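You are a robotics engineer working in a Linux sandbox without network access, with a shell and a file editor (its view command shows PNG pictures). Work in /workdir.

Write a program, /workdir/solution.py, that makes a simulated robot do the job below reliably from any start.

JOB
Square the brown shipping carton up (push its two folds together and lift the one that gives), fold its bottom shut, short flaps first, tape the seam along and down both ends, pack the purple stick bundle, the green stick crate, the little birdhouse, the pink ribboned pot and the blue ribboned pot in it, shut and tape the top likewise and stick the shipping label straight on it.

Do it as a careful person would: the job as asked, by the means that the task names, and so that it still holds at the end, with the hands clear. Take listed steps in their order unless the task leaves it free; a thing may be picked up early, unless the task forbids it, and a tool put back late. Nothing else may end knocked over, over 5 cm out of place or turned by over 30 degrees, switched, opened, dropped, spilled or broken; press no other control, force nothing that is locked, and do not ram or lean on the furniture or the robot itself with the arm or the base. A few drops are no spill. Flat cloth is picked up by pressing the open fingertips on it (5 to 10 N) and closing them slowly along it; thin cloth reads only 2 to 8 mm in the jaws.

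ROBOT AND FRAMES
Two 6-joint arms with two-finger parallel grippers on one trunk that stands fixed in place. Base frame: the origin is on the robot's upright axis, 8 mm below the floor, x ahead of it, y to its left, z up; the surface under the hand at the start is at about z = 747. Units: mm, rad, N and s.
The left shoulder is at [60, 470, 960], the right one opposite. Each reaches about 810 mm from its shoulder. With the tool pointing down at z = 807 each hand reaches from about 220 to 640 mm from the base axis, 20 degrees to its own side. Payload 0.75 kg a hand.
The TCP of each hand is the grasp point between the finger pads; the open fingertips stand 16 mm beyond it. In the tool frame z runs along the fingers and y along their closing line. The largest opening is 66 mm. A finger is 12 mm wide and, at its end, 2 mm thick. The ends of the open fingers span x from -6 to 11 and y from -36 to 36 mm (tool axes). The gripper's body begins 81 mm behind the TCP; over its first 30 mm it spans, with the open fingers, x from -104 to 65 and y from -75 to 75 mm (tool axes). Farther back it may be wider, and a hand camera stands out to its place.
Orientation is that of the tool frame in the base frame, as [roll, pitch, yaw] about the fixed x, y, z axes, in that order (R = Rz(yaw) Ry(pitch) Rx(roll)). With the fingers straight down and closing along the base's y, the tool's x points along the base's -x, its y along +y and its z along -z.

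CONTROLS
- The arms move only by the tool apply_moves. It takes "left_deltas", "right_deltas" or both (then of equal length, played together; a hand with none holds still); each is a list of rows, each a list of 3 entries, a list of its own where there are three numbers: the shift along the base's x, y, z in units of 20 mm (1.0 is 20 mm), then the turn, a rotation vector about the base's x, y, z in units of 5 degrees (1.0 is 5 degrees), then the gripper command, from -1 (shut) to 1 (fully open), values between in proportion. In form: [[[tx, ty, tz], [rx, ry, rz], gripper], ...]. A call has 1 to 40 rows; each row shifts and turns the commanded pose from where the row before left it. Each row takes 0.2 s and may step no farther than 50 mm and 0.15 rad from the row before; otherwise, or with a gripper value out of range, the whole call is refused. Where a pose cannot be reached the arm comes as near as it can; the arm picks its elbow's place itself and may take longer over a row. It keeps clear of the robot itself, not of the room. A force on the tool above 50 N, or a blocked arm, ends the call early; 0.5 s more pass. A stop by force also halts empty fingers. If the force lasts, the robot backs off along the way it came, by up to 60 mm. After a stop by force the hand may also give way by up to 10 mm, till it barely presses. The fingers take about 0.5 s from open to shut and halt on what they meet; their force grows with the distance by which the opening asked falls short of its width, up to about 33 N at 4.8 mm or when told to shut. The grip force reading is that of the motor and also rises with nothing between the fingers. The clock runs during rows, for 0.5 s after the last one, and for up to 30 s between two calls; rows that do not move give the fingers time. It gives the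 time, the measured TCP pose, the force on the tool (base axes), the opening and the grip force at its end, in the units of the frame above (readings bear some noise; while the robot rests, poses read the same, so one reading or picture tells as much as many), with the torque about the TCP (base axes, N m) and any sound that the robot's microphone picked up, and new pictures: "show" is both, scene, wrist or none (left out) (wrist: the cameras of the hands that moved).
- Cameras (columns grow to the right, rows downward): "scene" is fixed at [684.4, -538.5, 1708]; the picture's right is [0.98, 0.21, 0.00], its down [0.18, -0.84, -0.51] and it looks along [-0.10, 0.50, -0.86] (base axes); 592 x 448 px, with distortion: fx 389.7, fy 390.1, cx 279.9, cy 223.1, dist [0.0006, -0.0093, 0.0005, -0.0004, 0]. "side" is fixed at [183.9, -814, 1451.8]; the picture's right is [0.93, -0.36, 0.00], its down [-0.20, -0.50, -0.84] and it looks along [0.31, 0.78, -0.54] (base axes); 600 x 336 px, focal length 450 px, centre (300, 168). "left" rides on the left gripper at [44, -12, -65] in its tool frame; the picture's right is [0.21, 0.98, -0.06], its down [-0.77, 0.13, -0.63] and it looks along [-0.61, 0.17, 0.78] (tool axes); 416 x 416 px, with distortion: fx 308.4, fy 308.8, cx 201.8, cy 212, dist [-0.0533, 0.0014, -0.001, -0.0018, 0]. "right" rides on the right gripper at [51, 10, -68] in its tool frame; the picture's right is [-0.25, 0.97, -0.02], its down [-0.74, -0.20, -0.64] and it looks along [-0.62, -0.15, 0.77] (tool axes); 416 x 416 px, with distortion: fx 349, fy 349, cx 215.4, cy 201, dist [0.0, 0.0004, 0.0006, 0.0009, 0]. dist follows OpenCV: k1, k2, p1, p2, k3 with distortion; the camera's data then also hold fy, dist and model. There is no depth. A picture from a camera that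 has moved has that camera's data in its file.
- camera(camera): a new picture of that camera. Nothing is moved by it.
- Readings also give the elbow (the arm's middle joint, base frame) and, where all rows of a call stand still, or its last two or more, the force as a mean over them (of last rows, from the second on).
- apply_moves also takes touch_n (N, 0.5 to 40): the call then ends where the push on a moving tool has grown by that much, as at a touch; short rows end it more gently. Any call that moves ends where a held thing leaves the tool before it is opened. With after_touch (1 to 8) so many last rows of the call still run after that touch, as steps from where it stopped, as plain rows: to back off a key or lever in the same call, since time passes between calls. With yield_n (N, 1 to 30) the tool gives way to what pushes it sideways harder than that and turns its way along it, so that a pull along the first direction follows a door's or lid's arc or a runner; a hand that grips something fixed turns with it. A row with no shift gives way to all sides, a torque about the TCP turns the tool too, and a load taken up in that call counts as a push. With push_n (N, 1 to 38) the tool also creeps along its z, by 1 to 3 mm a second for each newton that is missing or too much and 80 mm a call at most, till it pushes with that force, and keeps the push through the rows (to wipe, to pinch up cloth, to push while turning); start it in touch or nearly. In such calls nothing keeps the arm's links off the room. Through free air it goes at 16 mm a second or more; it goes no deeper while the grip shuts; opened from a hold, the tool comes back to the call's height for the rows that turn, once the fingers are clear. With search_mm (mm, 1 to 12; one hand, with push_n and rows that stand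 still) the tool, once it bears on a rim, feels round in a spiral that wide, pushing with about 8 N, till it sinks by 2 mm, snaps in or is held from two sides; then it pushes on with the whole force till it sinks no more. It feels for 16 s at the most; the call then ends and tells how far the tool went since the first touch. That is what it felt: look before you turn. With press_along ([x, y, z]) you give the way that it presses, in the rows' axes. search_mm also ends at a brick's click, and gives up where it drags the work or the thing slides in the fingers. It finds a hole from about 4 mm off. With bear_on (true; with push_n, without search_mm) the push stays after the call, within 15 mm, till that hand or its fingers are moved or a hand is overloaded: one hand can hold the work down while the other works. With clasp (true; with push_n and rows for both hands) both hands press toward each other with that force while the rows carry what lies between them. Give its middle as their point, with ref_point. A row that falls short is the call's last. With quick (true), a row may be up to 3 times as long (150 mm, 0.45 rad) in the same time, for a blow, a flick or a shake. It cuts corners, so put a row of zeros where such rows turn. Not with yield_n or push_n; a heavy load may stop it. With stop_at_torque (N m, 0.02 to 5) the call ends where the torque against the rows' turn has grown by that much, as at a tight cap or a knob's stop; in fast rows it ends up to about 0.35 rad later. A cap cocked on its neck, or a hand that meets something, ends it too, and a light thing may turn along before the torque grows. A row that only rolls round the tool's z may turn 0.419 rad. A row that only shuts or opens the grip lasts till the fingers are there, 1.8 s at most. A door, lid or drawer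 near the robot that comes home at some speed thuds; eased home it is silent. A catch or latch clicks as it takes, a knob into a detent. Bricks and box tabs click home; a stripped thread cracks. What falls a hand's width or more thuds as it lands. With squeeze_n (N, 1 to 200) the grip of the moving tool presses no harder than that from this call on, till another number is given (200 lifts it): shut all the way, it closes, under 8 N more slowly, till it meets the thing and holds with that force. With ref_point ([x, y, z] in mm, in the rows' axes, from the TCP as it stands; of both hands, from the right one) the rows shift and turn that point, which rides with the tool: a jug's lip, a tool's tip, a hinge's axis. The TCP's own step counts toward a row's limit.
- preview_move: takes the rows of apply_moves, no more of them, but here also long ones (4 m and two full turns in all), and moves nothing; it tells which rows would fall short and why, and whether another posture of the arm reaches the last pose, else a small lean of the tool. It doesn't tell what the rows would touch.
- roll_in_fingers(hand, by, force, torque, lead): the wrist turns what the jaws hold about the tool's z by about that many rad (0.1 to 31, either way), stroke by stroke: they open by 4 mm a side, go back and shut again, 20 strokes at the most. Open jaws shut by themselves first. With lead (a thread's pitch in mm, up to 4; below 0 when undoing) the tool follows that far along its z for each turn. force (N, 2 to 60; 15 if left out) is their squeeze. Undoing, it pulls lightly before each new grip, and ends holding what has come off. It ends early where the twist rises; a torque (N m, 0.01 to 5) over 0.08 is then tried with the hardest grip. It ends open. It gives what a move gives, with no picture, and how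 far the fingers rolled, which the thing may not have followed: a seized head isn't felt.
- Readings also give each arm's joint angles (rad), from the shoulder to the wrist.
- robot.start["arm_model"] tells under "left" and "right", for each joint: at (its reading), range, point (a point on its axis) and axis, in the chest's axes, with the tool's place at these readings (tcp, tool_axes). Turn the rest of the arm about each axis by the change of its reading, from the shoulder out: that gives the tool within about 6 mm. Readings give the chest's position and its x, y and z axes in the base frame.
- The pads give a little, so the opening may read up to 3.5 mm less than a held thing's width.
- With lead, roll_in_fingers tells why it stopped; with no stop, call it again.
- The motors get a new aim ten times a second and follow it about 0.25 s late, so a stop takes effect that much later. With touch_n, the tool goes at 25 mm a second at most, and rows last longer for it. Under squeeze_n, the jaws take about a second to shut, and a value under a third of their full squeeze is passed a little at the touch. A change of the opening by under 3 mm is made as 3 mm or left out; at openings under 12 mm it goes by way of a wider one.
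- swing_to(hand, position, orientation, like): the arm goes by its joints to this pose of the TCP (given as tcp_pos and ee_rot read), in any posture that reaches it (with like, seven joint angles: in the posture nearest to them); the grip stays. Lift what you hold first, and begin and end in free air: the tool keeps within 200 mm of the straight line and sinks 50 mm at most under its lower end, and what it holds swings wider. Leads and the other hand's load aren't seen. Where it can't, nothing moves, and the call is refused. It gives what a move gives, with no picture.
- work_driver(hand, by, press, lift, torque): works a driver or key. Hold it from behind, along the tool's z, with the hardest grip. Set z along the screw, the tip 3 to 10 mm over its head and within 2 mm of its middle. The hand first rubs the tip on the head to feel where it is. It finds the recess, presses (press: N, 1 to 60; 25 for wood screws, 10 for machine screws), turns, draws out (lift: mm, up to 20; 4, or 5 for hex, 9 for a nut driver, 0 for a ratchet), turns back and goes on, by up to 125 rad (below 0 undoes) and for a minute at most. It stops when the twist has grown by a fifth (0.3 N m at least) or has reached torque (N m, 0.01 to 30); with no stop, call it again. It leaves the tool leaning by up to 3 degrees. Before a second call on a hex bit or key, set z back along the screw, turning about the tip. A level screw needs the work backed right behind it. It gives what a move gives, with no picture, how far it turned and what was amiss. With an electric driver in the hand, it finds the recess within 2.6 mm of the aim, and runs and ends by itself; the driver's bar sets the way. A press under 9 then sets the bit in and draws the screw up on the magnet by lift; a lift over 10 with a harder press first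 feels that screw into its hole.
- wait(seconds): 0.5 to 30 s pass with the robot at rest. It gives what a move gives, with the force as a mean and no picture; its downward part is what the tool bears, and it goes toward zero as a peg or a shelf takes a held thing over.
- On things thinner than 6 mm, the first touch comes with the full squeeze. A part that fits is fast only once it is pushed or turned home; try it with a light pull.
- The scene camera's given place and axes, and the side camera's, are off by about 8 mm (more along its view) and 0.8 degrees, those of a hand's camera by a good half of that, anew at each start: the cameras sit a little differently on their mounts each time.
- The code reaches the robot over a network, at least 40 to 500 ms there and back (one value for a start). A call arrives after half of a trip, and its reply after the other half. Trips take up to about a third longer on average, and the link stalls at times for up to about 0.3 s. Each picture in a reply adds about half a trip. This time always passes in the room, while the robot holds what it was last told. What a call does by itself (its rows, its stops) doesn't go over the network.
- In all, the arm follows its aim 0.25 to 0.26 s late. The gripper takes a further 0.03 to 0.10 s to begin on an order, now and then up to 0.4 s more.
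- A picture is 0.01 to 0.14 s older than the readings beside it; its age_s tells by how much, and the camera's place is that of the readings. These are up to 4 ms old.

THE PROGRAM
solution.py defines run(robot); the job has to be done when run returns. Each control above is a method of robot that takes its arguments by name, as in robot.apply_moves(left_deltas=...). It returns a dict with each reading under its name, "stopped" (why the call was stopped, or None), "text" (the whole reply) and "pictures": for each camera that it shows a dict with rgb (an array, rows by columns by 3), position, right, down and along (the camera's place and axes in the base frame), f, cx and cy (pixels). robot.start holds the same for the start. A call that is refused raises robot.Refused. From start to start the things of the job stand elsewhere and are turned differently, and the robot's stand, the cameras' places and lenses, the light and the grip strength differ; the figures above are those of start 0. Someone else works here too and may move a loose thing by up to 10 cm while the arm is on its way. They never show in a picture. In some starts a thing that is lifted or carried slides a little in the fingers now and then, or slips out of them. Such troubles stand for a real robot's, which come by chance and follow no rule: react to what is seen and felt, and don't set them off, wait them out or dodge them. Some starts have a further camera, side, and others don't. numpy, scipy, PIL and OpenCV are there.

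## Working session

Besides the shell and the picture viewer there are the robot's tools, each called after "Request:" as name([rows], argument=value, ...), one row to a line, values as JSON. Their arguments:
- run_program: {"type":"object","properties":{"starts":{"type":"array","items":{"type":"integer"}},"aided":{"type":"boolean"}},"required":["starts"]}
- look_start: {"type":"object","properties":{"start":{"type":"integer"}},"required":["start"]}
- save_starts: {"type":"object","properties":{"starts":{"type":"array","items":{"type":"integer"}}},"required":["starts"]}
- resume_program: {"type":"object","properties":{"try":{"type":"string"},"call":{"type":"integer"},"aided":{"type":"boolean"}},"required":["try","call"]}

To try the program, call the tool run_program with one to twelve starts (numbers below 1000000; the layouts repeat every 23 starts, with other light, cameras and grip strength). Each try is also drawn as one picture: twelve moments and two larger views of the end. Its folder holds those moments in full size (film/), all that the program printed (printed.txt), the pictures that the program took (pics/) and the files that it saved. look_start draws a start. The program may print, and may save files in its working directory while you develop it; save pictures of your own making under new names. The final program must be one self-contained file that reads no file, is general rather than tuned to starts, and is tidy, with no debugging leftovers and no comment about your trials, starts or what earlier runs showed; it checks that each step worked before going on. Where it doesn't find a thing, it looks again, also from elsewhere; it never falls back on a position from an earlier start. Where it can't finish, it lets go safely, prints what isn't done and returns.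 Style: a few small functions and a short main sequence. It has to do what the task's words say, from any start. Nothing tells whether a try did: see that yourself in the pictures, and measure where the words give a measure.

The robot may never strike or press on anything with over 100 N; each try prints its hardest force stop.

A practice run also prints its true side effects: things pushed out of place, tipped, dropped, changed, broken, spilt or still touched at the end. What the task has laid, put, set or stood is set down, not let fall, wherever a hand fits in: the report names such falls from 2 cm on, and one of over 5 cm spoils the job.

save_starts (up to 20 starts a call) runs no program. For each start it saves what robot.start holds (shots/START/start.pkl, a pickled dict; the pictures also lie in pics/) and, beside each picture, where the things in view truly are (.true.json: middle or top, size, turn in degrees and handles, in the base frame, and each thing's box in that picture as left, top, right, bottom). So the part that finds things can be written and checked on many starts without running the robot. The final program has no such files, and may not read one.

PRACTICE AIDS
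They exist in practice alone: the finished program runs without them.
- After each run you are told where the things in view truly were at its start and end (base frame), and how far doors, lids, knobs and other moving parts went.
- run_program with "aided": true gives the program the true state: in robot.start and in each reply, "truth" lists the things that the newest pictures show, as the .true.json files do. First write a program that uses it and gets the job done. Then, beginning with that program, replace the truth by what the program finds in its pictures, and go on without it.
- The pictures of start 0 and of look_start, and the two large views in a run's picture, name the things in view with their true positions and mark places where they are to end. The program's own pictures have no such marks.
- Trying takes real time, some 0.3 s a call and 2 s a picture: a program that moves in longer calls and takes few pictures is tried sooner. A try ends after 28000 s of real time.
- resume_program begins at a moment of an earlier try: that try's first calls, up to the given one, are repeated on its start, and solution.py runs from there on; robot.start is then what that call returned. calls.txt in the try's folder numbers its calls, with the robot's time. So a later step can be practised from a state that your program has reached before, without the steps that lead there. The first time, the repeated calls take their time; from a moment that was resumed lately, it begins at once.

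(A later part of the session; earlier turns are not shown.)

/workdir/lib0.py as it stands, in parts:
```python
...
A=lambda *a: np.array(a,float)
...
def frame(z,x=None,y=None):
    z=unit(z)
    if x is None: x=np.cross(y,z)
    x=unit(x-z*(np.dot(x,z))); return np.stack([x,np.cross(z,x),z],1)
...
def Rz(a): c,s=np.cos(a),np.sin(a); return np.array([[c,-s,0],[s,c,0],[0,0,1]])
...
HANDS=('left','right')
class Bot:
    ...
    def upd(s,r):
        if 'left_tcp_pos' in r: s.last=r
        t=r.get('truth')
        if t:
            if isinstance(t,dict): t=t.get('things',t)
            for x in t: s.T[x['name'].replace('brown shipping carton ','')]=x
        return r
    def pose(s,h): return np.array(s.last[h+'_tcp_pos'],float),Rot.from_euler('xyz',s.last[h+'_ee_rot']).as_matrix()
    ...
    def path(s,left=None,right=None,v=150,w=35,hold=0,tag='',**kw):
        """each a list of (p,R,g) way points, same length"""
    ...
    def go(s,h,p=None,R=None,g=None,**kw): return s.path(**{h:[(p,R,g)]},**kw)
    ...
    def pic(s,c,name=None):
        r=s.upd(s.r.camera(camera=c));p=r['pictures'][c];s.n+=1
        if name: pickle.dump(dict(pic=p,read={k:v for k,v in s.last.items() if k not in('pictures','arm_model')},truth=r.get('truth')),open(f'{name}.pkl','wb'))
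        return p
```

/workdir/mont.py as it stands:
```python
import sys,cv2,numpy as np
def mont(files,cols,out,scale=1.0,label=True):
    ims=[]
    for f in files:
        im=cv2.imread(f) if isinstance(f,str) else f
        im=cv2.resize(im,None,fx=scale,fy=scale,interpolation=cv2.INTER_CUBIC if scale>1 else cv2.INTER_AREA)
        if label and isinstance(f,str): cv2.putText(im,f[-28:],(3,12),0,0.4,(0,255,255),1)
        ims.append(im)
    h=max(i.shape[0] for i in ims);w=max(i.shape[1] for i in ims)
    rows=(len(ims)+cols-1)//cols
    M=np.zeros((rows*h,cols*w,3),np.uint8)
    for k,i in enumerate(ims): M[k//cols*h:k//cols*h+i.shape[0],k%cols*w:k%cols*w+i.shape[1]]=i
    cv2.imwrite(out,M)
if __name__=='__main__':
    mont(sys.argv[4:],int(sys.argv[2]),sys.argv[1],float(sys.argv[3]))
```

Request:
run_program(starts=[19], aided=true)

```text
start 19: the program ran to its end; ended at 37 s after 32 calls; force stops 0; side effects: none; picture: runs/003_start19/film.png
truly, at the start (base frame, mm): brown shipping carton middle [426.0, 81.0, 737.0], turned -95.0 degrees; purple stick bundle middle [285.0, 307.0, 747.0], turned -72.0 degrees; brown shipping carton inside top [381.0, 85.0, 824.0], turned -95.0 degrees; green stick crate middle [371.0, 316.0, 751.0], turned -141.0 degrees; little birdhouse middle [620.0, -34.0, 766.0], turned -118.0 degrees; pink ribboned pot middle [599.0, 199.0, 766.0], turned 133.0 degrees; blue ribboned pot middle [535.0, 296.0, 766.0], turned -168.0 degrees; shipping label middle [673.0, -326.0, 811.0], turned -99.0 degrees; brown shipping carton back wall middle [411.0, -88.0, 747.0], turned to 178.0 degrees (shut 90.0, open 0.0); brown shipping carton back bottom flap middle [318.0, -80.0, 747.0], turned to 0.0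 degrees (shut 90.0, open 0.0); brown shipping carton back top flap middle [505.0, -96.0, 747.0], turned to 0.0 degrees (shut 90.0, open 0.0); red tape gun middle [426.0, -342.0, 764.0], turned 0.0 degrees; brown shipping carton front bottom flap middle [332.0, 89.0, 737.0], turned to 0.0 degrees (shut 90.0, open 0.0); brown shipping carton front top flap middle [519.0, 74.0, 737.0], turned to 0.0 degrees (shut 90.0, open 0.0); brown shipping carton left wall middle [428.0, 116.0, 744.0], turned to 2.0 degrees (shut 90.0, open 0.0); brown shipping carton left bottom flap middle [339.0, 124.0, 744.0], turned to 0.0 degrees (shut 90.0, open 0.0)
truly, at the end (base frame, mm): brown shipping carton middle [426.0, 81.0, 737.0], turned -95.0 degrees; purple stick bundle middle [285.0, 307.0, 747.0], turned -72.0 degrees; brown shipping carton inside top [381.0, 85.0, 824.0], turned -95.0 degrees; green stick crate middle [371.0, 316.0, 751.0], turned -141.0 degrees; little birdhouse middle [620.0, -34.0, 766.0], turned -118.0 degrees; blue ribboned pot middle [535.0, 296.0, 766.0], turned -168.0 degrees; shipping label middle [673.0, -326.0, 811.0], turned -99.0 degrees; brown shipping carton back wall middle [411.0, -88.0, 747.0], turned to 178.0 degrees (shut 90.0, open 0.0); brown shipping carton back bottom flap middle [318.0, -80.0, 747.0], turned to 0.0 degrees (shut 90.0, open 0.0); brown shipping carton back top flap middle [505.0, -96.0, 747.0], turned to 0.0 degrees (shut 90.0, open 0.0); brown shipping carton left wall middle [428.0, 116.0, 744.0], turned to 2.0 degrees (shut 90.0, open 0.0); brown shipping carton left bottom flap middle [339.0, 124.0, 744.0], turned to 0.0 degrees (shut 90.0, open 0.0); brown shipping carton front bottom flap middle [332.0, 89.0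, 737.0], turned to 0.0 degrees (shut 90.0, open 0.0); brown shipping carton left top flap middle [518.0, 109.0, 744.0], turned to 0.0 degrees (shut 90.0, open 0.0); brown shipping carton front top flap middle [519.0, 74.0, 737.0], turned to 0.0 degrees (shut 90.0, open 0.0); red tape gun middle [426.0, -342.0, 764.0], turned 0.0 degrees
truly, parts that move: brown shipping carton back wall turns from 90 (shut) to 0 (open) degrees: 178 at the start, 178 to 178 on the way, 178 at the end; brown shipping carton back bottom flap turns from 90 (shut) to 0 (open) degrees: 0 at the start, 0 to 0 on the way, 0 at the end; brown shipping carton back top flap turns from 90 (shut) to 0 (open) degrees: 0 at the start, 0 to 0 on the way, 0 at the end; brown shipping carton front bottom flap turns from 90 (shut) to 0 (open) degrees: 0 at the start, 0 to 0 on the way, 0 at the end; brown shipping carton front top flap turns from 90 (shut) to 0 (open) degrees: 0 at the start, 0 to 0 on the way, 0 at the end; brown shipping carton left wall turns from 90 (shut) to 0 (open) degrees: 2 at the start, 2 to 2 on the way, 2 at the end; brown shipping carton left bottom flap turns from 90 (shut) to 0 (open) degrees: 0 at the start, 0 to 0 on the way, 0 at the end; brown shipping carton left top flap turns from 90 (shut) to 0 (open) degrees: 0 at the start, 0 to 0 on the way, 0 at the end
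.17] F=[-27.2, -6.4, -0.6] w=66.0 q=[ 0.22  1.13  0.48  0.13  2.16 -0.03] stop=None
look [ 424.23 -345.25  865.92] [np.float64(0.47), np.float64(-0.04)]
swing t=14.9 right p=[ 420.7 -347.8  848.1] err=[ -3.53  -2.55 -17.82] rerr=[-0.84  2.39 -0.09] F=[18.3, 4.5, -5.4] w=66.0 q=[ 0.26  0.7   1.37  0.13  1.73 -0.05] stop=None
look [ 523.25 -459.69  850.48] [np.float64(0.71), np.float64(0.2)]
swing t=17.3 right p=[ 517.2 -458.5  829.6] err=[ -6.05   1.19 -20.88] rerr=[-0.06  2.94  0.15] F=[17.4, -1.2, -4.5] w=66.0 q=[-0.08  0.56  1.57  0.28  1.08 -2.08] stop=None
look [ 423.25 -483.12  869.22] [np.float64(0.85), np.float64(0.22)]
swing t=18.6 right p=[ 420.9 -482.5  856. ] err=[ -2.35   0.62 -13.22] rerr=[0.07 2.29 0.33] F=[13.4, -1.4, -5.6] w=66.0 q=[-0.17  0.26  1.98  0.3   0.99 -2.2 ] stop=None
swing t=21.4 right p=[ 398.8 -301.6  982. ] err=[ -1.2  -1.6 -18. ] rerr=[-0.89  2.41  0.04] F=[1.5, 0.0, -7.8] w=66.0 q=[0.46 0.12 1.68 0.01 1.38 0.46] stop=None
look [ 526.75 -260.31  850.48] [np.float64(0.45), np.float64(0.13)]
swing t=23.1 right p=[ 523.6 -262.9  844.3] err=[-3.15 -2.59 -6.18] rerr=[-0.22  0.98  0.26] F=[-17.1, -10.0, 0.1] w=66.0 q=[ 0.5   0.77  1.12 -0.21  1.41  1.83] stop=None
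swing t=25.0 right p=[ 400.6 -298.6  985.7] err=[  0.6   1.4 -14.3] rerr=[-1.29  2.01 -0.07] F=[13.6, 8.0, 1.9] w=66.0 q=[ 0.47  0.13  1.66 -0.01  1.4   0.47] stop=None
look [ 529.62 -329.25  872.35] [np.float64(0.85), np.float64(0.15)]
swing t=26.6 right p=[ 528.  -327.6  871.6] err=[-1.62  1.65 -0.75] rerr=[ 0.24  0.42 -0.17] F=[2.2, 1.8, 5.7] w=66.0 q=[ 0.35  0.38  1.75 -0.24  0.67  0.24] stop=None
swing t=28.2 right p=[ 399.7 -302.2  981.5] err=[ -0.3  -2.2 -18.5] rerr=[-1.07  2.23  0.34] F=[1.8, 0.3, -6.4] w=66.0 q=[0.46 0.12 1.68 0.   1.38 0.45] stop=None
swing t=29.6 right p=[397.6 -85.1 894.2] err=[-2.4 -5.1 -5.8] rerr=[-0.89  0.92  0.03] F=[-12.4, -12.2, 0.4] w=66.0 q=[0.85 0.63 1.18 0.   1.35 0.85] stop=None
look [395.51  98.23 956.68] [np.float64(0.93), np.float64(0.93)]
swing t=32.1 left p=[396.4  99.8 954.5] err=[ 0.89  1.57 -2.18] rerr=[0.48 0.17 0.05] F=[4.2, -0.1, 5.7] w=66.0 q=[-0.56  0.29  1.8  -1.1   0.86  2.04] stop=None
 t=35.4 right p=[398.5 -82.8 893.9] err=[-1.5 -2.8 -6.1] rerr=[-0.8   0.78 -0.7 ] F=[-2.9, -2.9, 1.3] w=66.0 q=[ 0.85  0.64  1.17  0.    1.35 -0.71] stop=None
 t=36.7 right p=[398.5 -82.8 893.9] err=[-1.5 -2.8 -6.1] rerr=[-0.69  0.78 -0.13] F=[-2.2, -4.0, 2.5] w=0.0 q=[ 0.85  0.64  1.17  0.    1.35 -0.72] stop=None
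26.959734201431274
```

```bash
cd /workdir; ls runs/003_start19 runs/003_start19/pics; head -32 runs/003_start19/printed.txt | cut -c1-400; head -5 runs/003_start19/calls.txt | cut -c1-300; python3 mont.py tmp/a.png 3 1.5 $(ls runs/003_start19/pics/*.png | grep -v 000_ | head -9);  python3 mont.py tmp/b.png 3 1.5 $(ls runs/003_start19/pics/*.png | grep -v 000_ | tail -n +10)
```

```text
runs/003_start19:
calls.txt
film
film.png
p0.pkl
p1.pkl
p10.pkl
p11.pkl
p2.pkl
p3.pkl
p4.pkl
p5.pkl
p6.pkl
p7.pkl
p8.pkl
p9.pkl
pics
printed.txt
solution.py

runs/003_start19/pics:
000_left.json
000_left.png
000_right.json
000_right.png
000_scene.json
000_scene.png
000_side.json
000_side.png
007_left.json
007_left.png
011_right.json
011_right.png
013_right.json
013_right.png
015_right.json
015_right.png
018_right.json
018_right.png
020_right.json
020_right.png
024_right.json
024_right.png
027_right.json
027_right.png
032_left.json
032_left.png
035_left.json
035_left.png
037_left.json
037_left.png
038_right.json
038_right.png
<class 'list'> ['brown shipping carton', 'purple stick bundle', 'inside', 'green stick crate', 'little birdhouse', 'pink ribboned pot', 'blue ribboned pot', 'shipping label', 'back wall', 'back bottom flap', 'back top flap', 'red tape gun', 'front bottom flap', 'front top flap', 'left wall', 'left bottom flap'] ['Refused', 'start']
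 t=2.0 right p=[ 401.9 -296.5  997.1] err=[ 1.9  3.5 -2.9] rerr=[-0.32  0.97  0.04] F=[13.1, 8.3, 2.0] w=66.0 q=[0.47 0.11 1.64 0.   1.41 0.47] stop=None
clock: 2.0
left_tcp_pos: [388.5, 288.4, 1076.5]
left_ee_rot: [3.135, -0.01, 3.142]
left_contact_force: [-5.6, 1.5, -5.4]
left_wrist_torque: [-0.09, -0.31, 0.02]
left_grip_width: 66.0
left_grip_force: 0.1
left_joint angles: [0.504, 0.065, 0.0, 1.438, 0.0, 1.653, 0.504]
left_elbow: [129.0, 432.2, 1256.1]
right_tcp_pos: [401.9, -296.5, 997.1]
right_ee_rot: [-3.136, -0.017, -3.141]
right_contact_force: [13.1, 8.3, 2.0]
right_wrist_torque: [-0.13, 0.01, -0.03]
right_grip_width: 66.0
right_grip_force: 0.0
right_joint angles: [0.468, 0.11, 0.0, 1.644, 0.003, 1.407, 0.468]
right_elbow: [141.9, -428.0, 1252.0]
right joints allow a turn about the tool's z of: [2.443, -3.491]
chest position: [0.1, -0.0, 960.0]
chest axes: [[1.0, 0.0, 0.0], [0.0, 1.0, 0.0], [0.0, 0.0, 1.0]] ['stopped', 'text', 'clock', 'left_tcp_pos', 'left_ee_rot', 'left_contact_force', 'left_wrist_torque', 'left_grip_width', 'left_grip_force', 'left_joint angles', 'left_elbow', 'right_tcp_pos', 'right_ee_rot', 'right_contact_force', 'right_wrist_torque', 'right_grip_width', 'right_grip_force', 'right_joint angles', 'right_elbow', "righ
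 t=3.3 right p=[ 402.2 -297.5  997.4] err=[ 2.2  2.5 -2.6] rerr=[-0.32  0.97 -0.09] F=[11.9, 7.1, -0.1] w=66.0 q=[0.47 0.11 1.64 0.   1.41 0.47] stop=None
 t=4.7 right p=[ 402.2 -297.5  997.5] err=[ 2.2  2.5 -2.5] rerr=[-0.32  0.97 -0.09] F=[12.0, 6.7, 0.5] w=66.0 q=[0.47 0.11 1.64 0.   1.41 0.47] stop=None
 t=5.8 left p=[ 397.3  299.5 1006.6] err=[-2.7 -0.5  6.6] rerr=[-0.32 -0.69 -0.04] F=[2.8, -1.6, 6.0] w=66.0 q=[-0.47  0.07  1.67  0.    1.4  -0.47] stop=None
look [560.01  75.48 986.15] [np.float64(0.4), np.float64(0.18)]
swing t=7.8 left p=[558.5  78.5 974.9] err=[ -1.51   3.02 -11.25] rerr=[0.72 1.41 0.23] F=[-21.7, 20.3, -6.6] w=66.0 q=[-0.74  0.83  0.62  0.26  1.32 -0.33] stop=None
look [632.67 128.22 983.46] []
refused list index out of range
look [625.83 -21.09 986.26] []
refused list index out of range
swing t=10.0 left p=[ 354.1  348.2 1042. ] err=[ 4.1 -1.8 -8. ] rerr=[ 0.38  0.92 -0.21] F=[11.9, -6.1, 2.5] w=66.0 q=[-0.39 -0.12  1.77  0.    1.51 -0.39] stop=None
1 2.0 s apply_moves
2 3.3 s apply_moves
3 4.7 s apply_moves
4 5.8 s apply_moves
5 7.8 s swing_to
```

View /workdir/tmp/a.png

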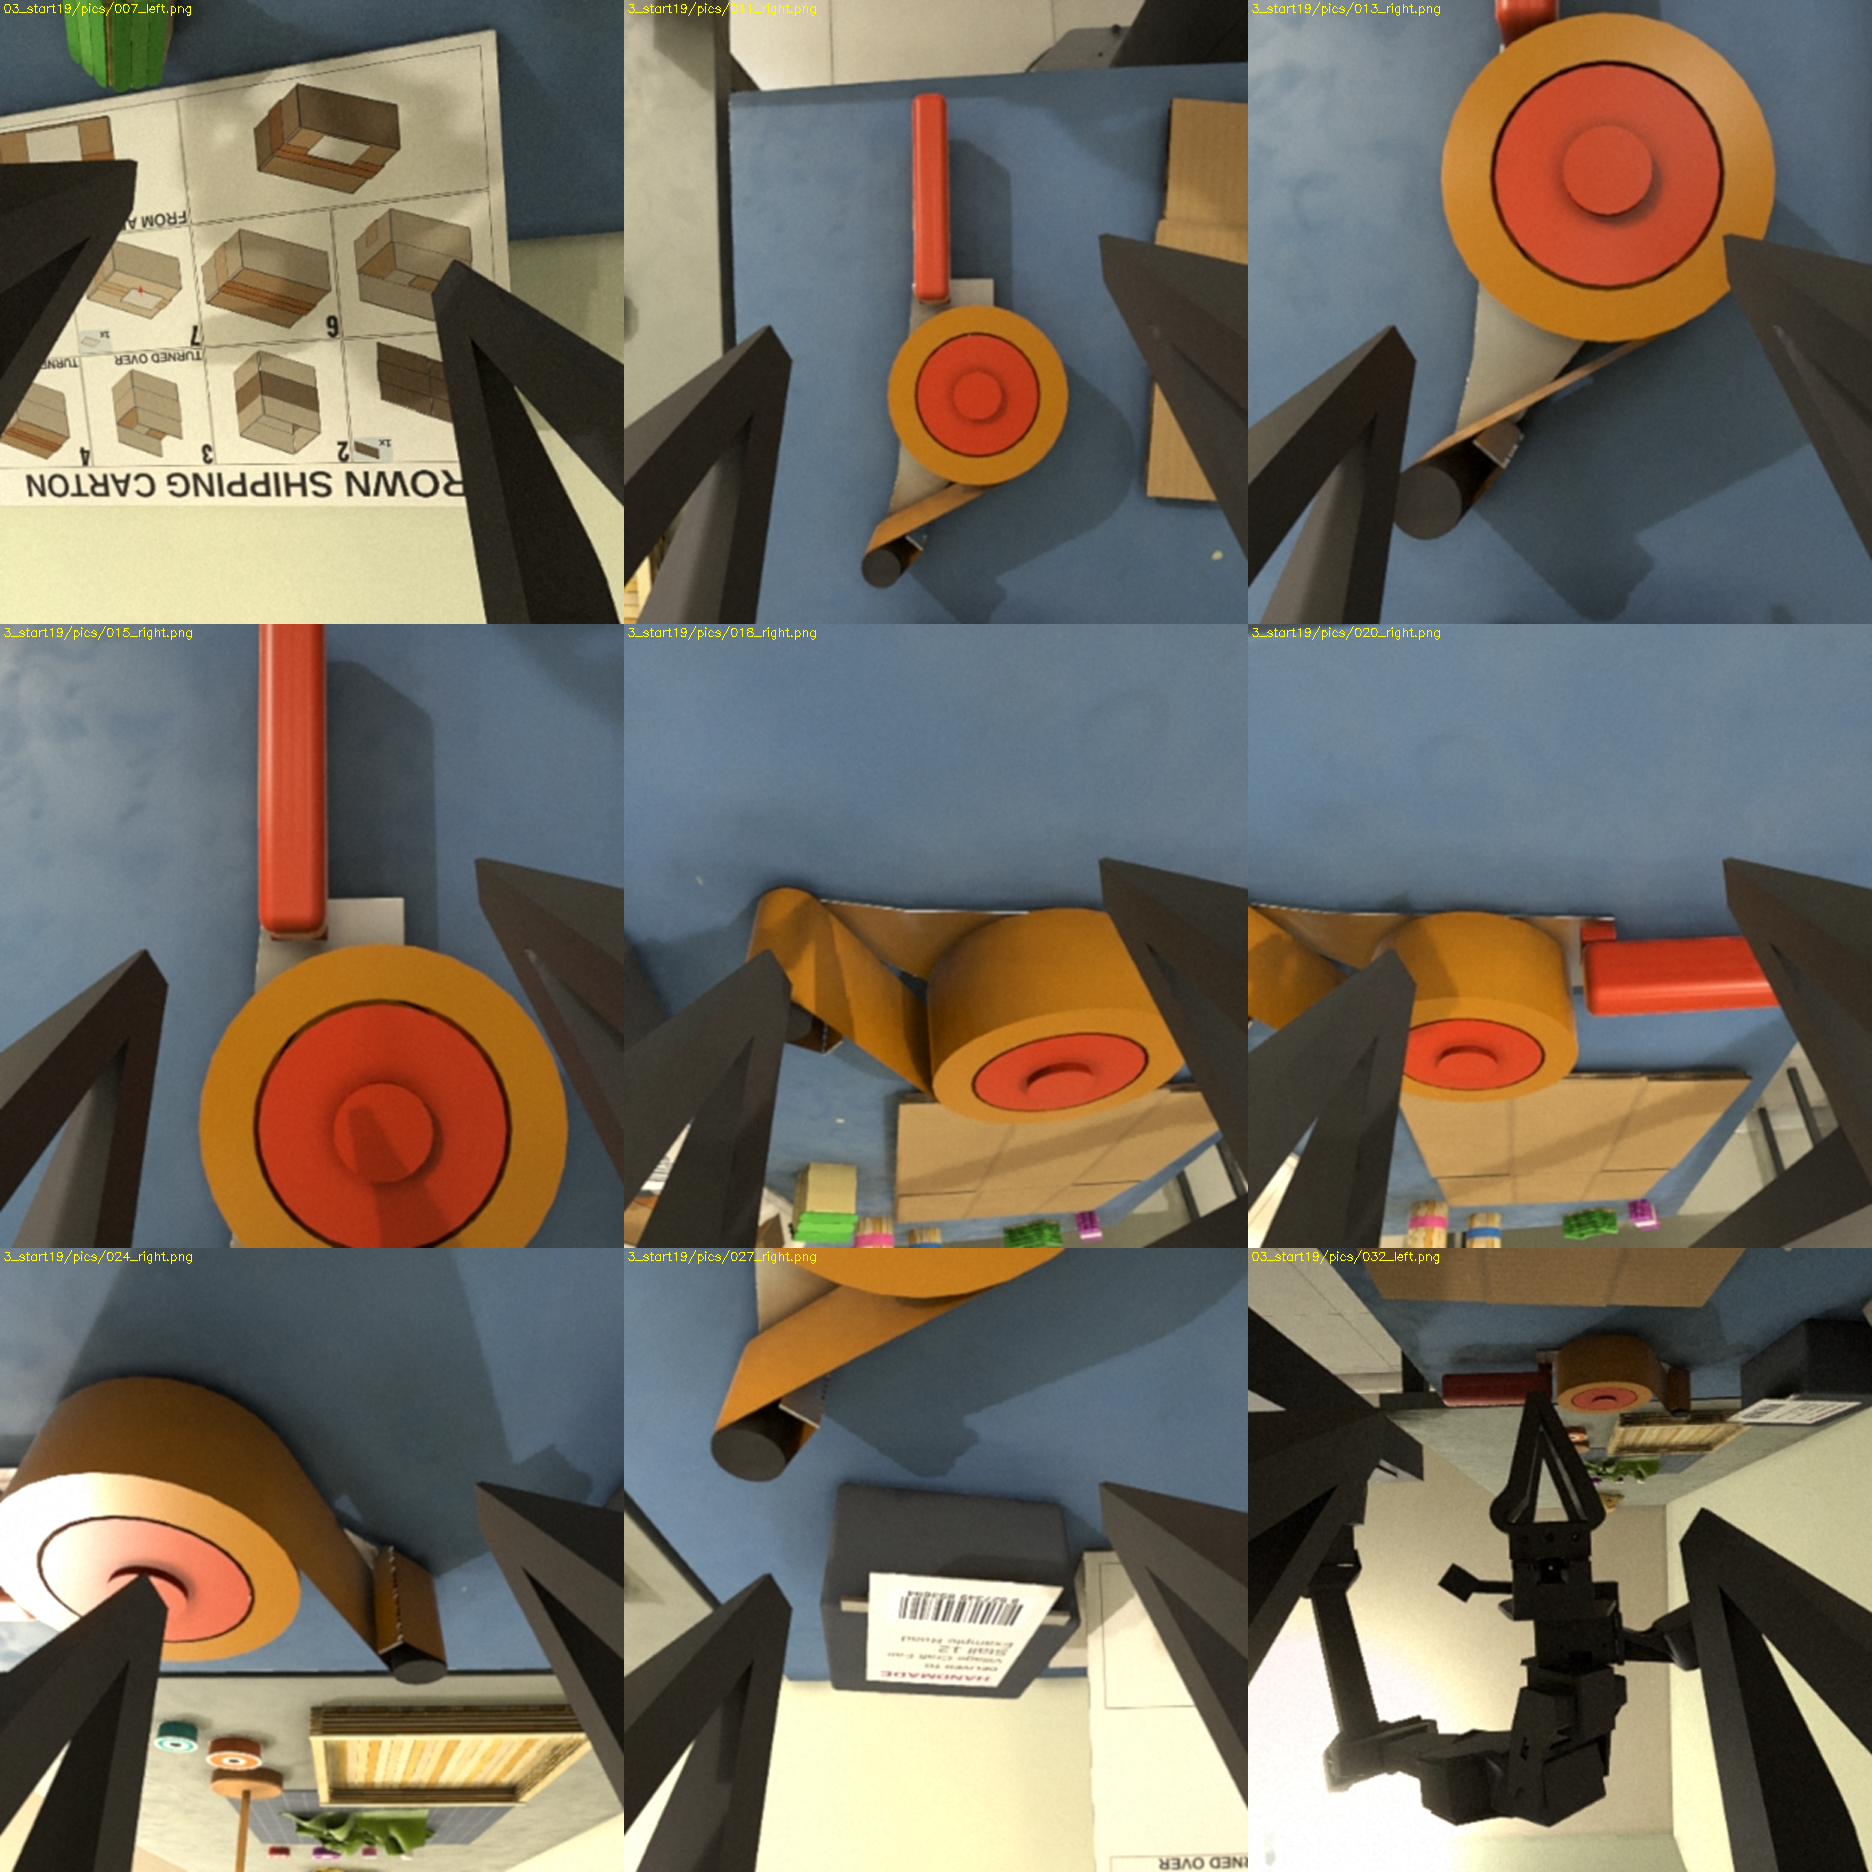

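View /workdir/tmp/b.png

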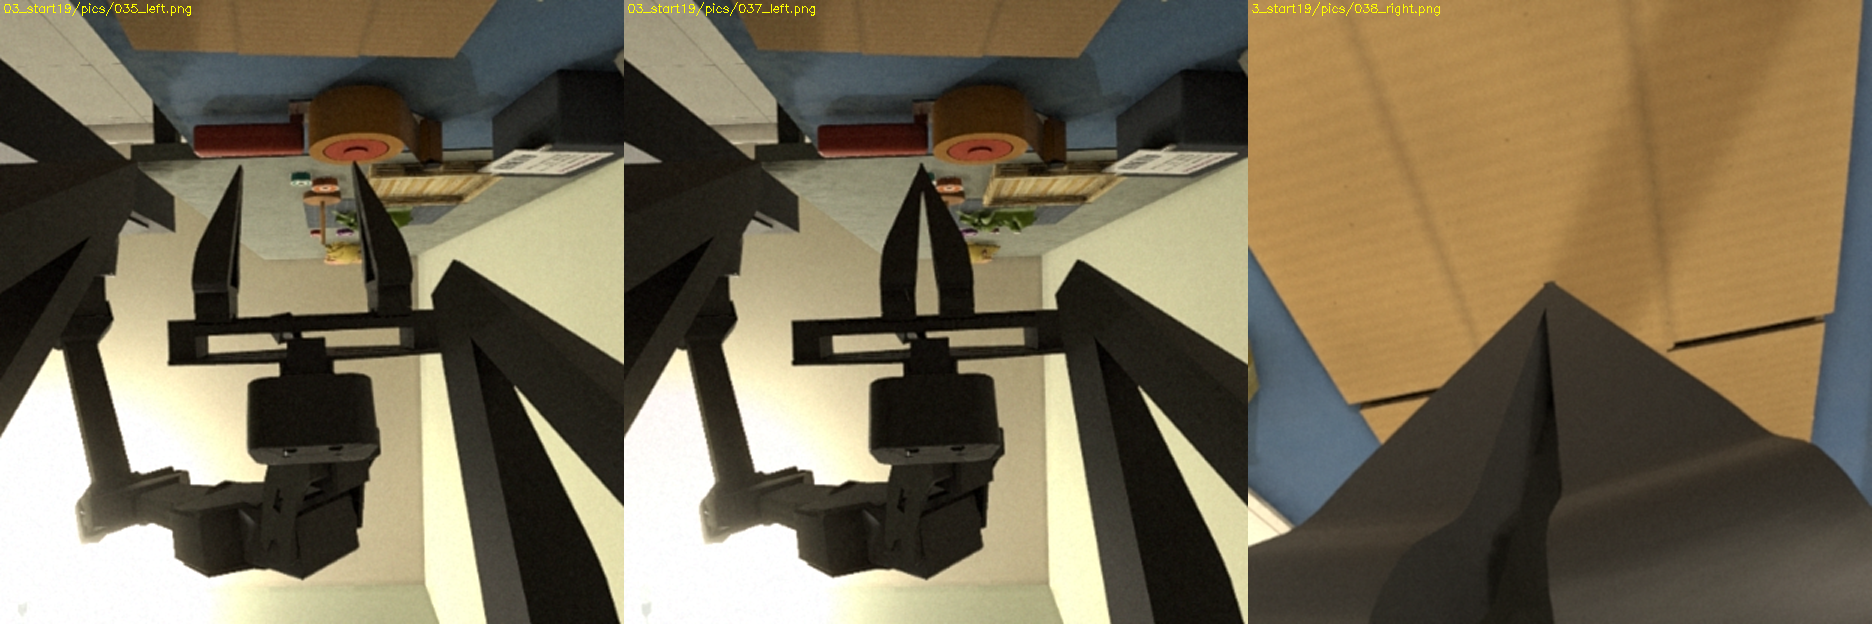

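```bash
cd /workdir; cat >> lib0.py <<'E'
def settle(b,goals,n=3,tol=2.0,**kw):
    for i in range(n):
        W={}
        for h,(p,R) in goals.items():
            p0,R0=b.pose(h);c,C=b.cmd[h]
            if np.linalg.norm(p-p0)>tol: W[h]=[(c+(p-p0),R@R0.T@C)]
        if not W: break
        b.path(**W,tag='  settle',**kw)
def state(b,tag='',pic=None):
    if pic: b.pic(pic)
    c=b.T.get('brown shipping carton',{})
    print('##',tag,c.get('centre'),c.get('yaw'),c.get('tilt'),'in',b.T['inside']['top'],{''.join(w[0] for w in k.split()):v['now'] for k,v in b.T.items() if 'now' in v})
E
cat > solution.py <<'E'
import sys; sys.path.insert(0,'/workdir')
from lib0 import *
def run(robot):
    b=Bot(robot);c=b.T['brown shipping carton'];zt=c['foot_top_z'][0]
    u=-Rz(np.radians(c['yaw']))@X;O=A(*c['centre'][:2],zt)
    Ap=O+u*122;B=O-u*120;C=B-u*172
    RL=frame(-Z-u*.3,y=u);RR=frame(-Z+u*.45,y=u)
    tipL=A(0,33,16);tipR=A(0,-33,16)
    pl=Ap+u*15-RL@tipL;pr=C-u*15-RR@tipR
    b.path(left=[(pl+Z*120,RL,1),(pl+Z*40,RL,1)],right=[(pr+Z*120,RR,1),(pr+Z*40,RR,1)])
    settle(b,dict(left=(pl+Z*30,RL),right=(pr+Z*30,RR)))
    r=robot.preview_move(right_deltas=[[[0,0,0],[0,0,0],1]]);print({k:v for k,v in r.items() if k!='truth'},b.cmd['right'][0])
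    r=robot.preview_move(right_deltas=[[[50,0,0],[0,0,0],1]]);print(r['text'])
    b.pic('left');b.pic('right')
    for h in HANDS:
        r=b.go(h,b.cmd[h][0]-Z*60,v=25,touch_n=4,tag='touch')
        r=b.go(h,hold=2,tag='hold')
    b.pic('left');b.pic('right');state(b,'','side')
    b.path(left=[(b.cmd['left'][0]+Z*2,)],right=[(b.cmd['right'][0]+Z*2,)])
    for i in range(4):
        b.path(left=[(b.cmd['left'][0]-u*8,)],right=[(b.cmd['right'][0]+u*8,)],v=30,tag='push');state(b)
    b.pic('left');b.pic('right');state(b,'','side')
    p0=b.cmd['right'][0]
    for a in (5,10,15,20,30,40,50,60,70,80,90):
        t=np.radians(a);b.go('right',p0+160*(u*(1-np.cos(t))+Z*np.sin(t)),v=50,tag=f'arc{a}');state(b,a,'side' if a%30==0 or a==10 else None)
    b.go('right',b.cmd['right'][0]-u*80+Z*30,v=40);state(b,'rel','side')
    b.upd(robot.wait(seconds=10));state(b,'10s','scene')
E
```

```text
(no output)
```

Request:
run_program(starts=[19], aided=true)

```text
start 19: the program ran to its end; ended at 42 s after 42 calls; force stops 0; side effects: pc carton left is still touched; picture: runs/004_start19/film.png
truly, at the start (base frame, mm): brown shipping carton middle [426.0, 81.0, 737.0], turned -95.0 degrees; purple stick bundle middle [285.0, 307.0, 747.0], turned -72.0 degrees; brown shipping carton inside top [381.0, 85.0, 824.0], turned -95.0 degrees; green stick crate middle [371.0, 316.0, 751.0], turned -141.0 degrees; little birdhouse middle [620.0, -34.0, 766.0], turned -118.0 degrees; pink ribboned pot middle [599.0, 199.0, 766.0], turned 133.0 degrees; blue ribboned pot middle [535.0, 296.0, 766.0], turned -168.0 degrees; shipping label middle [673.0, -326.0, 811.0], turned -99.0 degrees; brown shipping carton back wall middle [411.0, -88.0, 747.0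], turned to 178.0 degrees (shut 90.0, open 0.0); brown shipping carton back bottom flap middle [318.0, -80.0, 747.0], turned to 0.0 degrees (shut 90.0, open 0.0); brown shipping carton back top flap middle [505.0, -96.0, 747.0], turned to 0.0 degrees (shut 90.0, open 0.0); red tape gun middle [426.0, -342.0, 764.0], turned 0.0 degrees; brown shipping carton front bottom flap middle [332.0, 89.0, 737.0], turned to 0.0 degrees (shut 90.0, open 0.0); brown shipping carton front top flap middle [519.0, 74.0, 737.0], turned to 0.0 degrees (shut 90.0, open 0.0); brown shipping carton left wall middle [428.0, 116.0, 744.0], turned to 2.0 degrees (shut 90.0, open 0.0); brown shipping carton left bottom flap middle [339.0, 124.0, 744.0], turned to 0.0 degrees (shut 90.0, open 0.0)
truly, at the end (base frame, mm): brown shipping carton middle [424.0, 67.0, 737.0], turned -95.0 degrees; purple stick bundle middle [285.0, 307.0, 747.0], turned -72.0 degrees; brown shipping carton inside top [380.0, 71.0, 824.0], turned -95.0 degrees; green stick crate middle [371.0, 316.0, 751.0], turned -141.0 degrees; little birdhouse middle [620.0, -34.0, 766.0], turned -118.0 degrees; pink ribboned pot middle [599.0, 199.0, 766.0], turned 133.0 degrees; blue ribboned pot middle [535.0, 296.0, 766.0], turned -168.0 degrees; shipping label middle [673.0, -326.0, 811.0], turned -99.0 degrees; brown shipping carton left wall middle [427.0, 102.0, 744.0], turned to 2.0 degrees (shut 90.0, open 0.0); brown shipping carton left top flap middle [517.0, 94.0, 744.0], turned to 0.0 degrees (shut 90.0, open 0.0); brown shipping carton left bottom flap middle [338.0, 110.0, 744.0], turned to 0.0 degrees (shut 90.0, open 0.0); brown shipping carton front top flap middle [518.0, 59.0, 737.0], turned to -0.0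 degrees (shut 90.0, open 0.0); brown shipping carton front bottom flap middle [331.0, 75.0, 737.0], turned to -0.0 degrees (shut 90.0, open 0.0); brown shipping carton back wall middle [410.0, -102.0, 747.0], turned to 178.0 degrees (shut 90.0, open 0.0); brown shipping carton back top flap middle [504.0, -110.0, 747.0], turned to 0.0 degrees (shut 90.0, open 0.0); brown shipping carton back bottom flap middle [317.0, -94.0, 747.0], turned to 0.0 degrees (shut 90.0, open 0.0)
truly, parts that move: brown shipping carton back wall turns from 90 (shut) to 0 (open) degrees: 178 at the start, 178 to 178 on the way, 178 at the end; brown shipping carton back bottom flap turns from 90 (shut) to 0 (open) degrees: 0 at the start, 0 to 0 on the way, 0 at the end; brown shipping carton back top flap turns from 90 (shut) to 0 (open) degrees: 0 at the start, 0 to 0 on the way, 0 at the end; brown shipping carton front bottom flap turns from 90 (shut) to 0 (open) degrees: 0 at the start, 0 to 0 on the way, -0 at the end; brown shipping carton front top flap turns from 90 (shut) to 0 (open) degrees: 0 at the start, 0 to 0 on the way, -0 at the end; brown shipping carton left wall turns from 90 (shut) to 0 (open) degrees: 2 at the start, 2 to 2 on the way, 2 at the end; brown shipping carton left bottom flap turns from 90 (shut) to 0 (open) degrees: 0 at the start, 0 to 0 on the way, 0 at the end; brown shipping carton left top flap turns from 90 (shut) to 0 (open) degrees: 0 at the start, 0 to 0 on the way, 0 at the end
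71.0, 824.0] {'bw': 178.0, 'bbf': 0.0, 'btf': 0.0, 'fbf': -0.0, 'ftf': -0.0, 'lw': 2.0, 'lbf': 0.0, 'ltf': 0.0, 'rw': 2.0, 'rbf': -0.0, 'rtf': -0.0}
arc50 t=23.6 right p=[ 408.7 -114.7  904.4] err=[ -0.27  -1.91 -10.97] rerr=[-0.84  0.94 -0.05] F=[-3.3, -3.8, -5.1] w=66.0 q=[0.68 0.39 1.61 0.39 0.9  0.56] stop=None
## 50 [424.0, 67.0, 737.0] -95.0 0 in [380.0, 71.0, 824.0] {'bw': 178.0, 'bbf': 0.0, 'btf': 0.0, 'fbf': -0.0, 'ftf': -0.0, 'lw': 2.0, 'lbf': 0.0, 'ltf': 0.0, 'rw': 2.0, 'rbf': -0.0, 'rtf': -0.0}
arc60 t=24.8 right p=[412.5 -91.4 932.8] err=[ 1.54 -1.37  1.44] rerr=[ 0.1  -0.18  0.  ] F=[-11.7, -10.1, -1.8] w=66.0 q=[0.71 0.4  1.5  0.36 0.96 0.63] stop=None
## 60 [424.0, 67.0, 737.0] -95.0 0 in [380.0, 71.0, 824.0] {'bw': 178.0, 'bbf': 0.0, 'btf': 0.0, 'fbf': -0.0, 'ftf': -0.0, 'lw': 2.0, 'lbf': 0.0, 'ltf': 0.0, 'rw': 2.0, 'rbf': -0.0, 'rtf': -0.0}
arc70 t=26.1 right p=[414.4 -66.5 944.1] err=[ 1.24 -1.65  0.95] rerr=[-0.02 -0.17  0.  ] F=[-12.1, -11.3, -1.6] w=66.0 q=[0.75 0.45 1.39 0.33 1.01 0.7 ] stop=None
## 70 [424.0, 67.0, 737.0] -95.0 0 in [380.0, 71.0, 824.0] {'bw': 178.0, 'bbf': 0.0, 'btf': 0.0, 'fbf': -0.0, 'ftf': -0.0, 'lw': 2.0, 'lbf': 0.0, 'ltf': 0.0, 'rw': 2.0, 'rbf': -0.0, 'rtf': -0.0}
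arc80 t=27.2 right p=[416.9 -39.4 951.2] err=[ 1.39 -1.39  0.83] rerr=[-0.02 -0.17  0.  ] F=[-12.9, -13.1, -2.5] w=66.0 q=[0.79 0.52 1.25 0.3  1.07 0.76] stop=None
## 80 [424.0, 67.0, 737.0] -95.0 0 in [380.0, 71.0, 824.0] {'bw': 178.0, 'bbf': 0.0, 'btf': 0.0, 'fbf': -0.0, 'ftf': -0.0, 'lw': 2.0, 'lbf': 0.0, 'ltf': 0.0, 'rw': 2.0, 'rbf': -0.0, 'rtf': -0.0}
arc90 t=28.4 right p=[419.6 -12.2 953.6] err=[ 1.67 -1.87  0.8 ] rerr=[-0.13 -0.16 -0.  ] F=[-14.1, -15.5, -3.4] w=66.0 q=[0.82 0.6  1.1  0.28 1.12 0.82] stop=None
## 90 [424.0, 67.0, 737.0] -95.0 0 in [380.0, 71.0, 824.0] {'bw': 178.0, 'bbf': 0.0, 'btf': 0.0, 'fbf': -0.0, 'ftf': -0.0, 'lw': 2.0, 'lbf': 0.0, 'ltf': 0.0, 'rw': 2.0, 'rbf': -0.0, 'rtf': -0.0}
 t=31.3 right p=[414.7 -85.7 966.8] err=[  3.74   4.33 -16.  ] rerr=[-1.17  1.08  0.13] F=[13.5, 12.5, -0.4] w=66.0 q=[0.72 0.41 1.37 0.32 1.1  0.7 ] stop=None
## rel [424.0, 67.0, 737.0] -95.0 0 in [380.0, 71.0, 824.0] {'bw': 178.0, 'bbf': 0.0, 'btf': 0.0, 'fbf': -0.0, 'ftf': -0.0, 'lw': 2.0, 'lbf': 0.0, 'ltf': 0.0, 'rw': 2.0, 'rbf': -0.0, 'rtf': -0.0}
## 10s [424.0, 67.0, 737.0] -95.0 0 in [380.0, 71.0, 824.0] {'bw': 178.0, 'bbf': 0.0, 'btf': 0.0, 'fbf': -0.0, 'ftf': -0.0, 'lw': 2.0, 'lbf': 0.0, 'ltf': 0.0, 'rw': 2.0, 'rbf': -0.0, 'rtf': -0.0}
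```

```bash
cd /workdir; R=runs/004_start19; grep -v '^##' $R/printed.txt | head -34 | cut -c1-230; python3 mont.py tmp/a.png 3 1 $(ls $R/pics/*.png | grep -v 000_ | tail -n +3 | head -6)
```

```text
 t=2.8 left p=[435.2 192.5 805.7] err=[-0.39  1.93  5.89] rerr=[-0.17 -0.62  0.38] F=[5.1, -2.1, 5.1] w=66.0 q=[-0.53  0.54  1.72 -0.37  0.78 -0.19] stop=None
 t=2.8 right p=[ 401.6 -200.4  814.8] err=[ 0.31  0.99 11.67] rerr=[ 0.83 -0.88 -0.01] F=[2.0, 2.2, 5.3] w=66.0 q=[0.51 0.41 1.97 0.66 0.6  0.07] stop=None
  settle t=3.5 left p=[431.5 192.6 785.7] err=[-4.47  3.96  1.78] rerr=[-0.01  0.06  0.36] F=[-7.8, 4.9, 5.0] w=66.0 q=[-0.53  0.58  1.72 -0.39  0.76 -0.17] stop=None
  settle t=3.5 right p=[ 399.5 -203.2  791.3] err=[-1.49 -0.81  9.83] rerr=[ 0.6  -0.69 -0.55] F=[-2.8, -1.8, 4.9] w=66.0 q=[0.51 0.46 1.98 0.68 0.57 0.05] stop=None
  settle t=4.3 left p=[435.7 190.8 788.1] err=[-4.36  4.19  0.08] rerr=[-0.01  0.17  0.57] F=[-12.4, 7.7, 2.5] w=66.0 q=[-0.53  0.59  1.7  -0.39  0.76 -0.17] stop=None
  settle t=4.3 right p=[ 399.8 -202.1  790.2] err=[-2.98 -1.52  6.9 ] rerr=[ 0.55 -0.45 -0.51] F=[-10.1, -4.4, 4.2] w=66.0 q=[0.51 0.47 1.97 0.69 0.57 0.04] stop=None
  settle t=5.2 right p=[ 400.3 -201.4  791.4] err=[-3.98 -1.53  5.17] rerr=[ 0.57 -0.04 -0.41] F=[-5.3, -3.5, 2.5] w=66.0 q=[0.51 0.47 1.97 0.68 0.58 0.04] stop=None
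{'stopped': None, 'text': 'every row is in reach', 'every row is in reach': '', 'pictures': {}} [ 404.28 -199.87  786.23]
right hand would fall short: row 1 (row 1: joint 2 at its end (1 is at the shoulder); short by 765.0 mm and 0.0 rad; no clear posture reaches the last pose from here)
touch t=7.5 left p=[435.2 190.7 759.9] err=[-4.86  4.09 31.88] rerr=[0.18 0.33 0.34] F=[-1.5, 0.6, -3.7] w=65.3 q=[-0.53  0.65  1.7  -0.41  0.71 -0.14] stop=stopped in row 7 (left hand): the force on the tool changed by as much as
hold t=8.7 left p=[435.1 190.6 760. ] err=[-0.1 -0.1  0.1] rerr=[ 0.   -0.   -0.06] F=[-2.4, 1.4, -2.2] w=65.7 q=[-0.53  0.65  1.7  -0.41  0.71 -0.14] stop=None
touch t=9.8 right p=[ 401.2 -201.6  790.8] err=[-3.08 -1.73 64.57] rerr=[ 0.43 -0.38 -0.53] F=[-0.5, -0.5, -0.9] w=66.0 q=[0.51 0.47 1.97 0.68 0.57 0.04] stop=stopped in row 3 (right hand): the force on the tool changed by as much
hold t=10.9 right p=[ 401.2 -201.6  790.8] err=[0. 0. 0.] rerr=[0. 0. 0.] F=[-0.2, -0.6, -1.7] w=66.0 q=[0.51 0.47 1.97 0.68 0.57 0.04] stop=None
 t=12.0 left p=[435.1 190.2 760.1] err=[-0.1 -0.5 -1.8] rerr=[-0.17  0.02 -0.06] F=[6.5, -3.9, -1.8] w=66.0 q=[-0.53  0.65  1.7  -0.41  0.71 -0.13] stop=None
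 t=12.0 right p=[ 400.4 -202.3  790.5] err=[-0.8 -0.7 -2.3] rerr=[-0.14  0.36 -0.06] F=[1.6, -0.1, -2.8] w=66.0 q=[0.51 0.47 1.97 0.67 0.57 0.05] stop=None
push t=12.9 left p=[433.4 185.8 760.9] err=[-1.1   3.07 -1.  ] rerr=[-0.16  0.13  0.12] F=[-10.0, 6.7, 0.1] w=66.0 q=[-0.54  0.65  1.7  -0.41  0.71 -0.15] stop=None
push t=12.9 right p=[ 400.7 -195.5  793.2] err=[-1.2  -1.87  0.4 ] rerr=[-0.09  0.24 -0.06] F=[-7.8, -4.4, 0.3] w=66.0 q=[0.52 0.47 1.96 0.66 0.58 0.08] stop=None
push t=13.9 left p=[435.1 177.1 765.5] err=[1.29 2.34 3.6 ] rerr=[-0.39 -0.48  0.11] F=[-12.6, 8.1, 3.1] w=66.0 q=[-0.56  0.65  1.68 -0.41  0.72 -0.17] stop=None
push t=13.9 right p=[ 403.1 -186.6  796.8] err=[ 0.51 -0.94  4.  ] rerr=[ 0.27 -0.25 -0.06] F=[-9.2, -6.7, 3.4] w=66.0 q=[0.54 0.47 1.93 0.65 0.58 0.1 ] stop=None
push t=14.9 left p=[434.7 168.7 765.6] err=[1.59 1.91 3.7 ] rerr=[-0.39 -0.48  0.11] F=[-12.8, 8.7, 2.5] w=66.0 q=[-0.57  0.66  1.66 -0.4   0.72 -0.2 ] stop=None
push t=14.9 right p=[ 403.6 -179.1  796.9] err=[ 0.31 -1.41  4.1 ] rerr=[ 0.21 -0.25 -0.06] F=[-10.1, -7.1, 2.9] w=66.0 q=[0.56 0.48 1.91 0.64 0.58 0.13] stop=None
push t=15.8 left p=[433.7 160.5 764.8] err=[1.29 1.68 2.9 ] rerr=[-0.39 -0.48  0.17] F=[-13.3, 9.6, 3.1] w=66.0 q=[-0.59  0.67  1.64 -0.39  0.72 -0.22] stop=None
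push t=15.8 right p=[ 403.9 -170.6  796.4] err=[-0.09 -0.88  3.6 ] rerr=[ 0.21 -0.25 -0.06] F=[-10.0, -7.2, 4.0] w=66.0 q=[0.57 0.49 1.89 0.63 0.58 0.16] stop=None
arc5 t=17.1 right p=[ 400.2 -172.   796.6] err=[ -3.84  -2.88 -10.14] rerr=[-0.76  1.22 -0.05] F=[-3.0, -2.8, -6.6] w=66.0 q=[0.58 0.49 1.88 0.6  0.61 0.2 ] stop=None
arc10 t=18.1 right p=[ 400.  -171.3  806.1] err=[ -4.2   -4.   -14.48] rerr=[-1.06  1.65 -0.15] F=[-1.4, -0.7, -9.3] w=66.0 q=[0.58 0.47 1.87 0.57 0.64 0.24] stop=None
arc15 t=19.1 right p=[ 400.5 -167.9  819.2] err=[ -3.96  -3.61 -15.01] rerr=[-1.06  1.65 -0.04] F=[0.6, -1.1, -9.3] w=66.0 q=[0.58 0.45 1.86 0.54 0.67 0.28] stop=None
arc20 t=20.1 right p=[ 400.9 -163.8  832.1] err=[ -3.93  -3.69 -15.42] rerr=[-1.12  1.65 -0.04] F=[-0.1, -1.1, -9.0] w=66.0 q=[0.59 0.43 1.84 0.51 0.7  0.32] stop=None
arc30 t=21.2 right p=[ 403.5 -151.7  856.6] err=[ -2.36  -3.33 -16.2 ] rerr=[-1.12  1.65 -0.15] F=[0.2, -0.7, -8.6] w=66.0 q=[0.61 0.4  1.78 0.47 0.77 0.4 ] stop=None
arc40 t=22.5 right p=[ 405.  -135.7  878.6] err=[ -2.25  -3.27 -17.05] rerr=[-1.23  1.66 -0.04] F=[0.6, 0.4, -8.2] w=66.0 q=[0.64 0.39 1.71 0.42 0.84 0.48] stop=None
arc50 t=23.6 right p=[ 408.7 -114.7  904.4] err=[ -0.27  -1.91 -10.97] rerr=[-0.84  0.94 -0.05] F=[-3.3, -3.8, -5.1] w=66.0 q=[0.68 0.39 1.61 0.39 0.9  0.56] stop=None
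arc60 t=24.8 right p=[412.5 -91.4 932.8] err=[ 1.54 -1.37  1.44] rerr=[ 0.1  -0.18  0.  ] F=[-11.7, -10.1, -1.8] w=66.0 q=[0.71 0.4  1.5  0.36 0.96 0.63] stop=None
arc70 t=26.1 right p=[414.4 -66.5 944.1] err=[ 1.24 -1.65  0.95] rerr=[-0.02 -0.17  0.  ] F=[-12.1, -11.3, -1.6] w=66.0 q=[0.75 0.45 1.39 0.33 1.01 0.7 ] stop=None
arc80 t=27.2 right p=[416.9 -39.4 951.2] err=[ 1.39 -1.39  0.83] rerr=[-0.02 -0.17  0.  ] F=[-12.9, -13.1, -2.5] w=66.0 q=[0.79 0.52 1.25 0.3  1.07 0.76] stop=None
arc90 t=28.4 right p=[419.6 -12.2 953.6] err=[ 1.67 -1.87  0.8 ] rerr=[-0.13 -0.16 -0.  ] F=[-14.1, -15.5, -3.4] w=66.0 q=[0.82 0.6  1.1  0.28 1.12 0.82] stop=None
```

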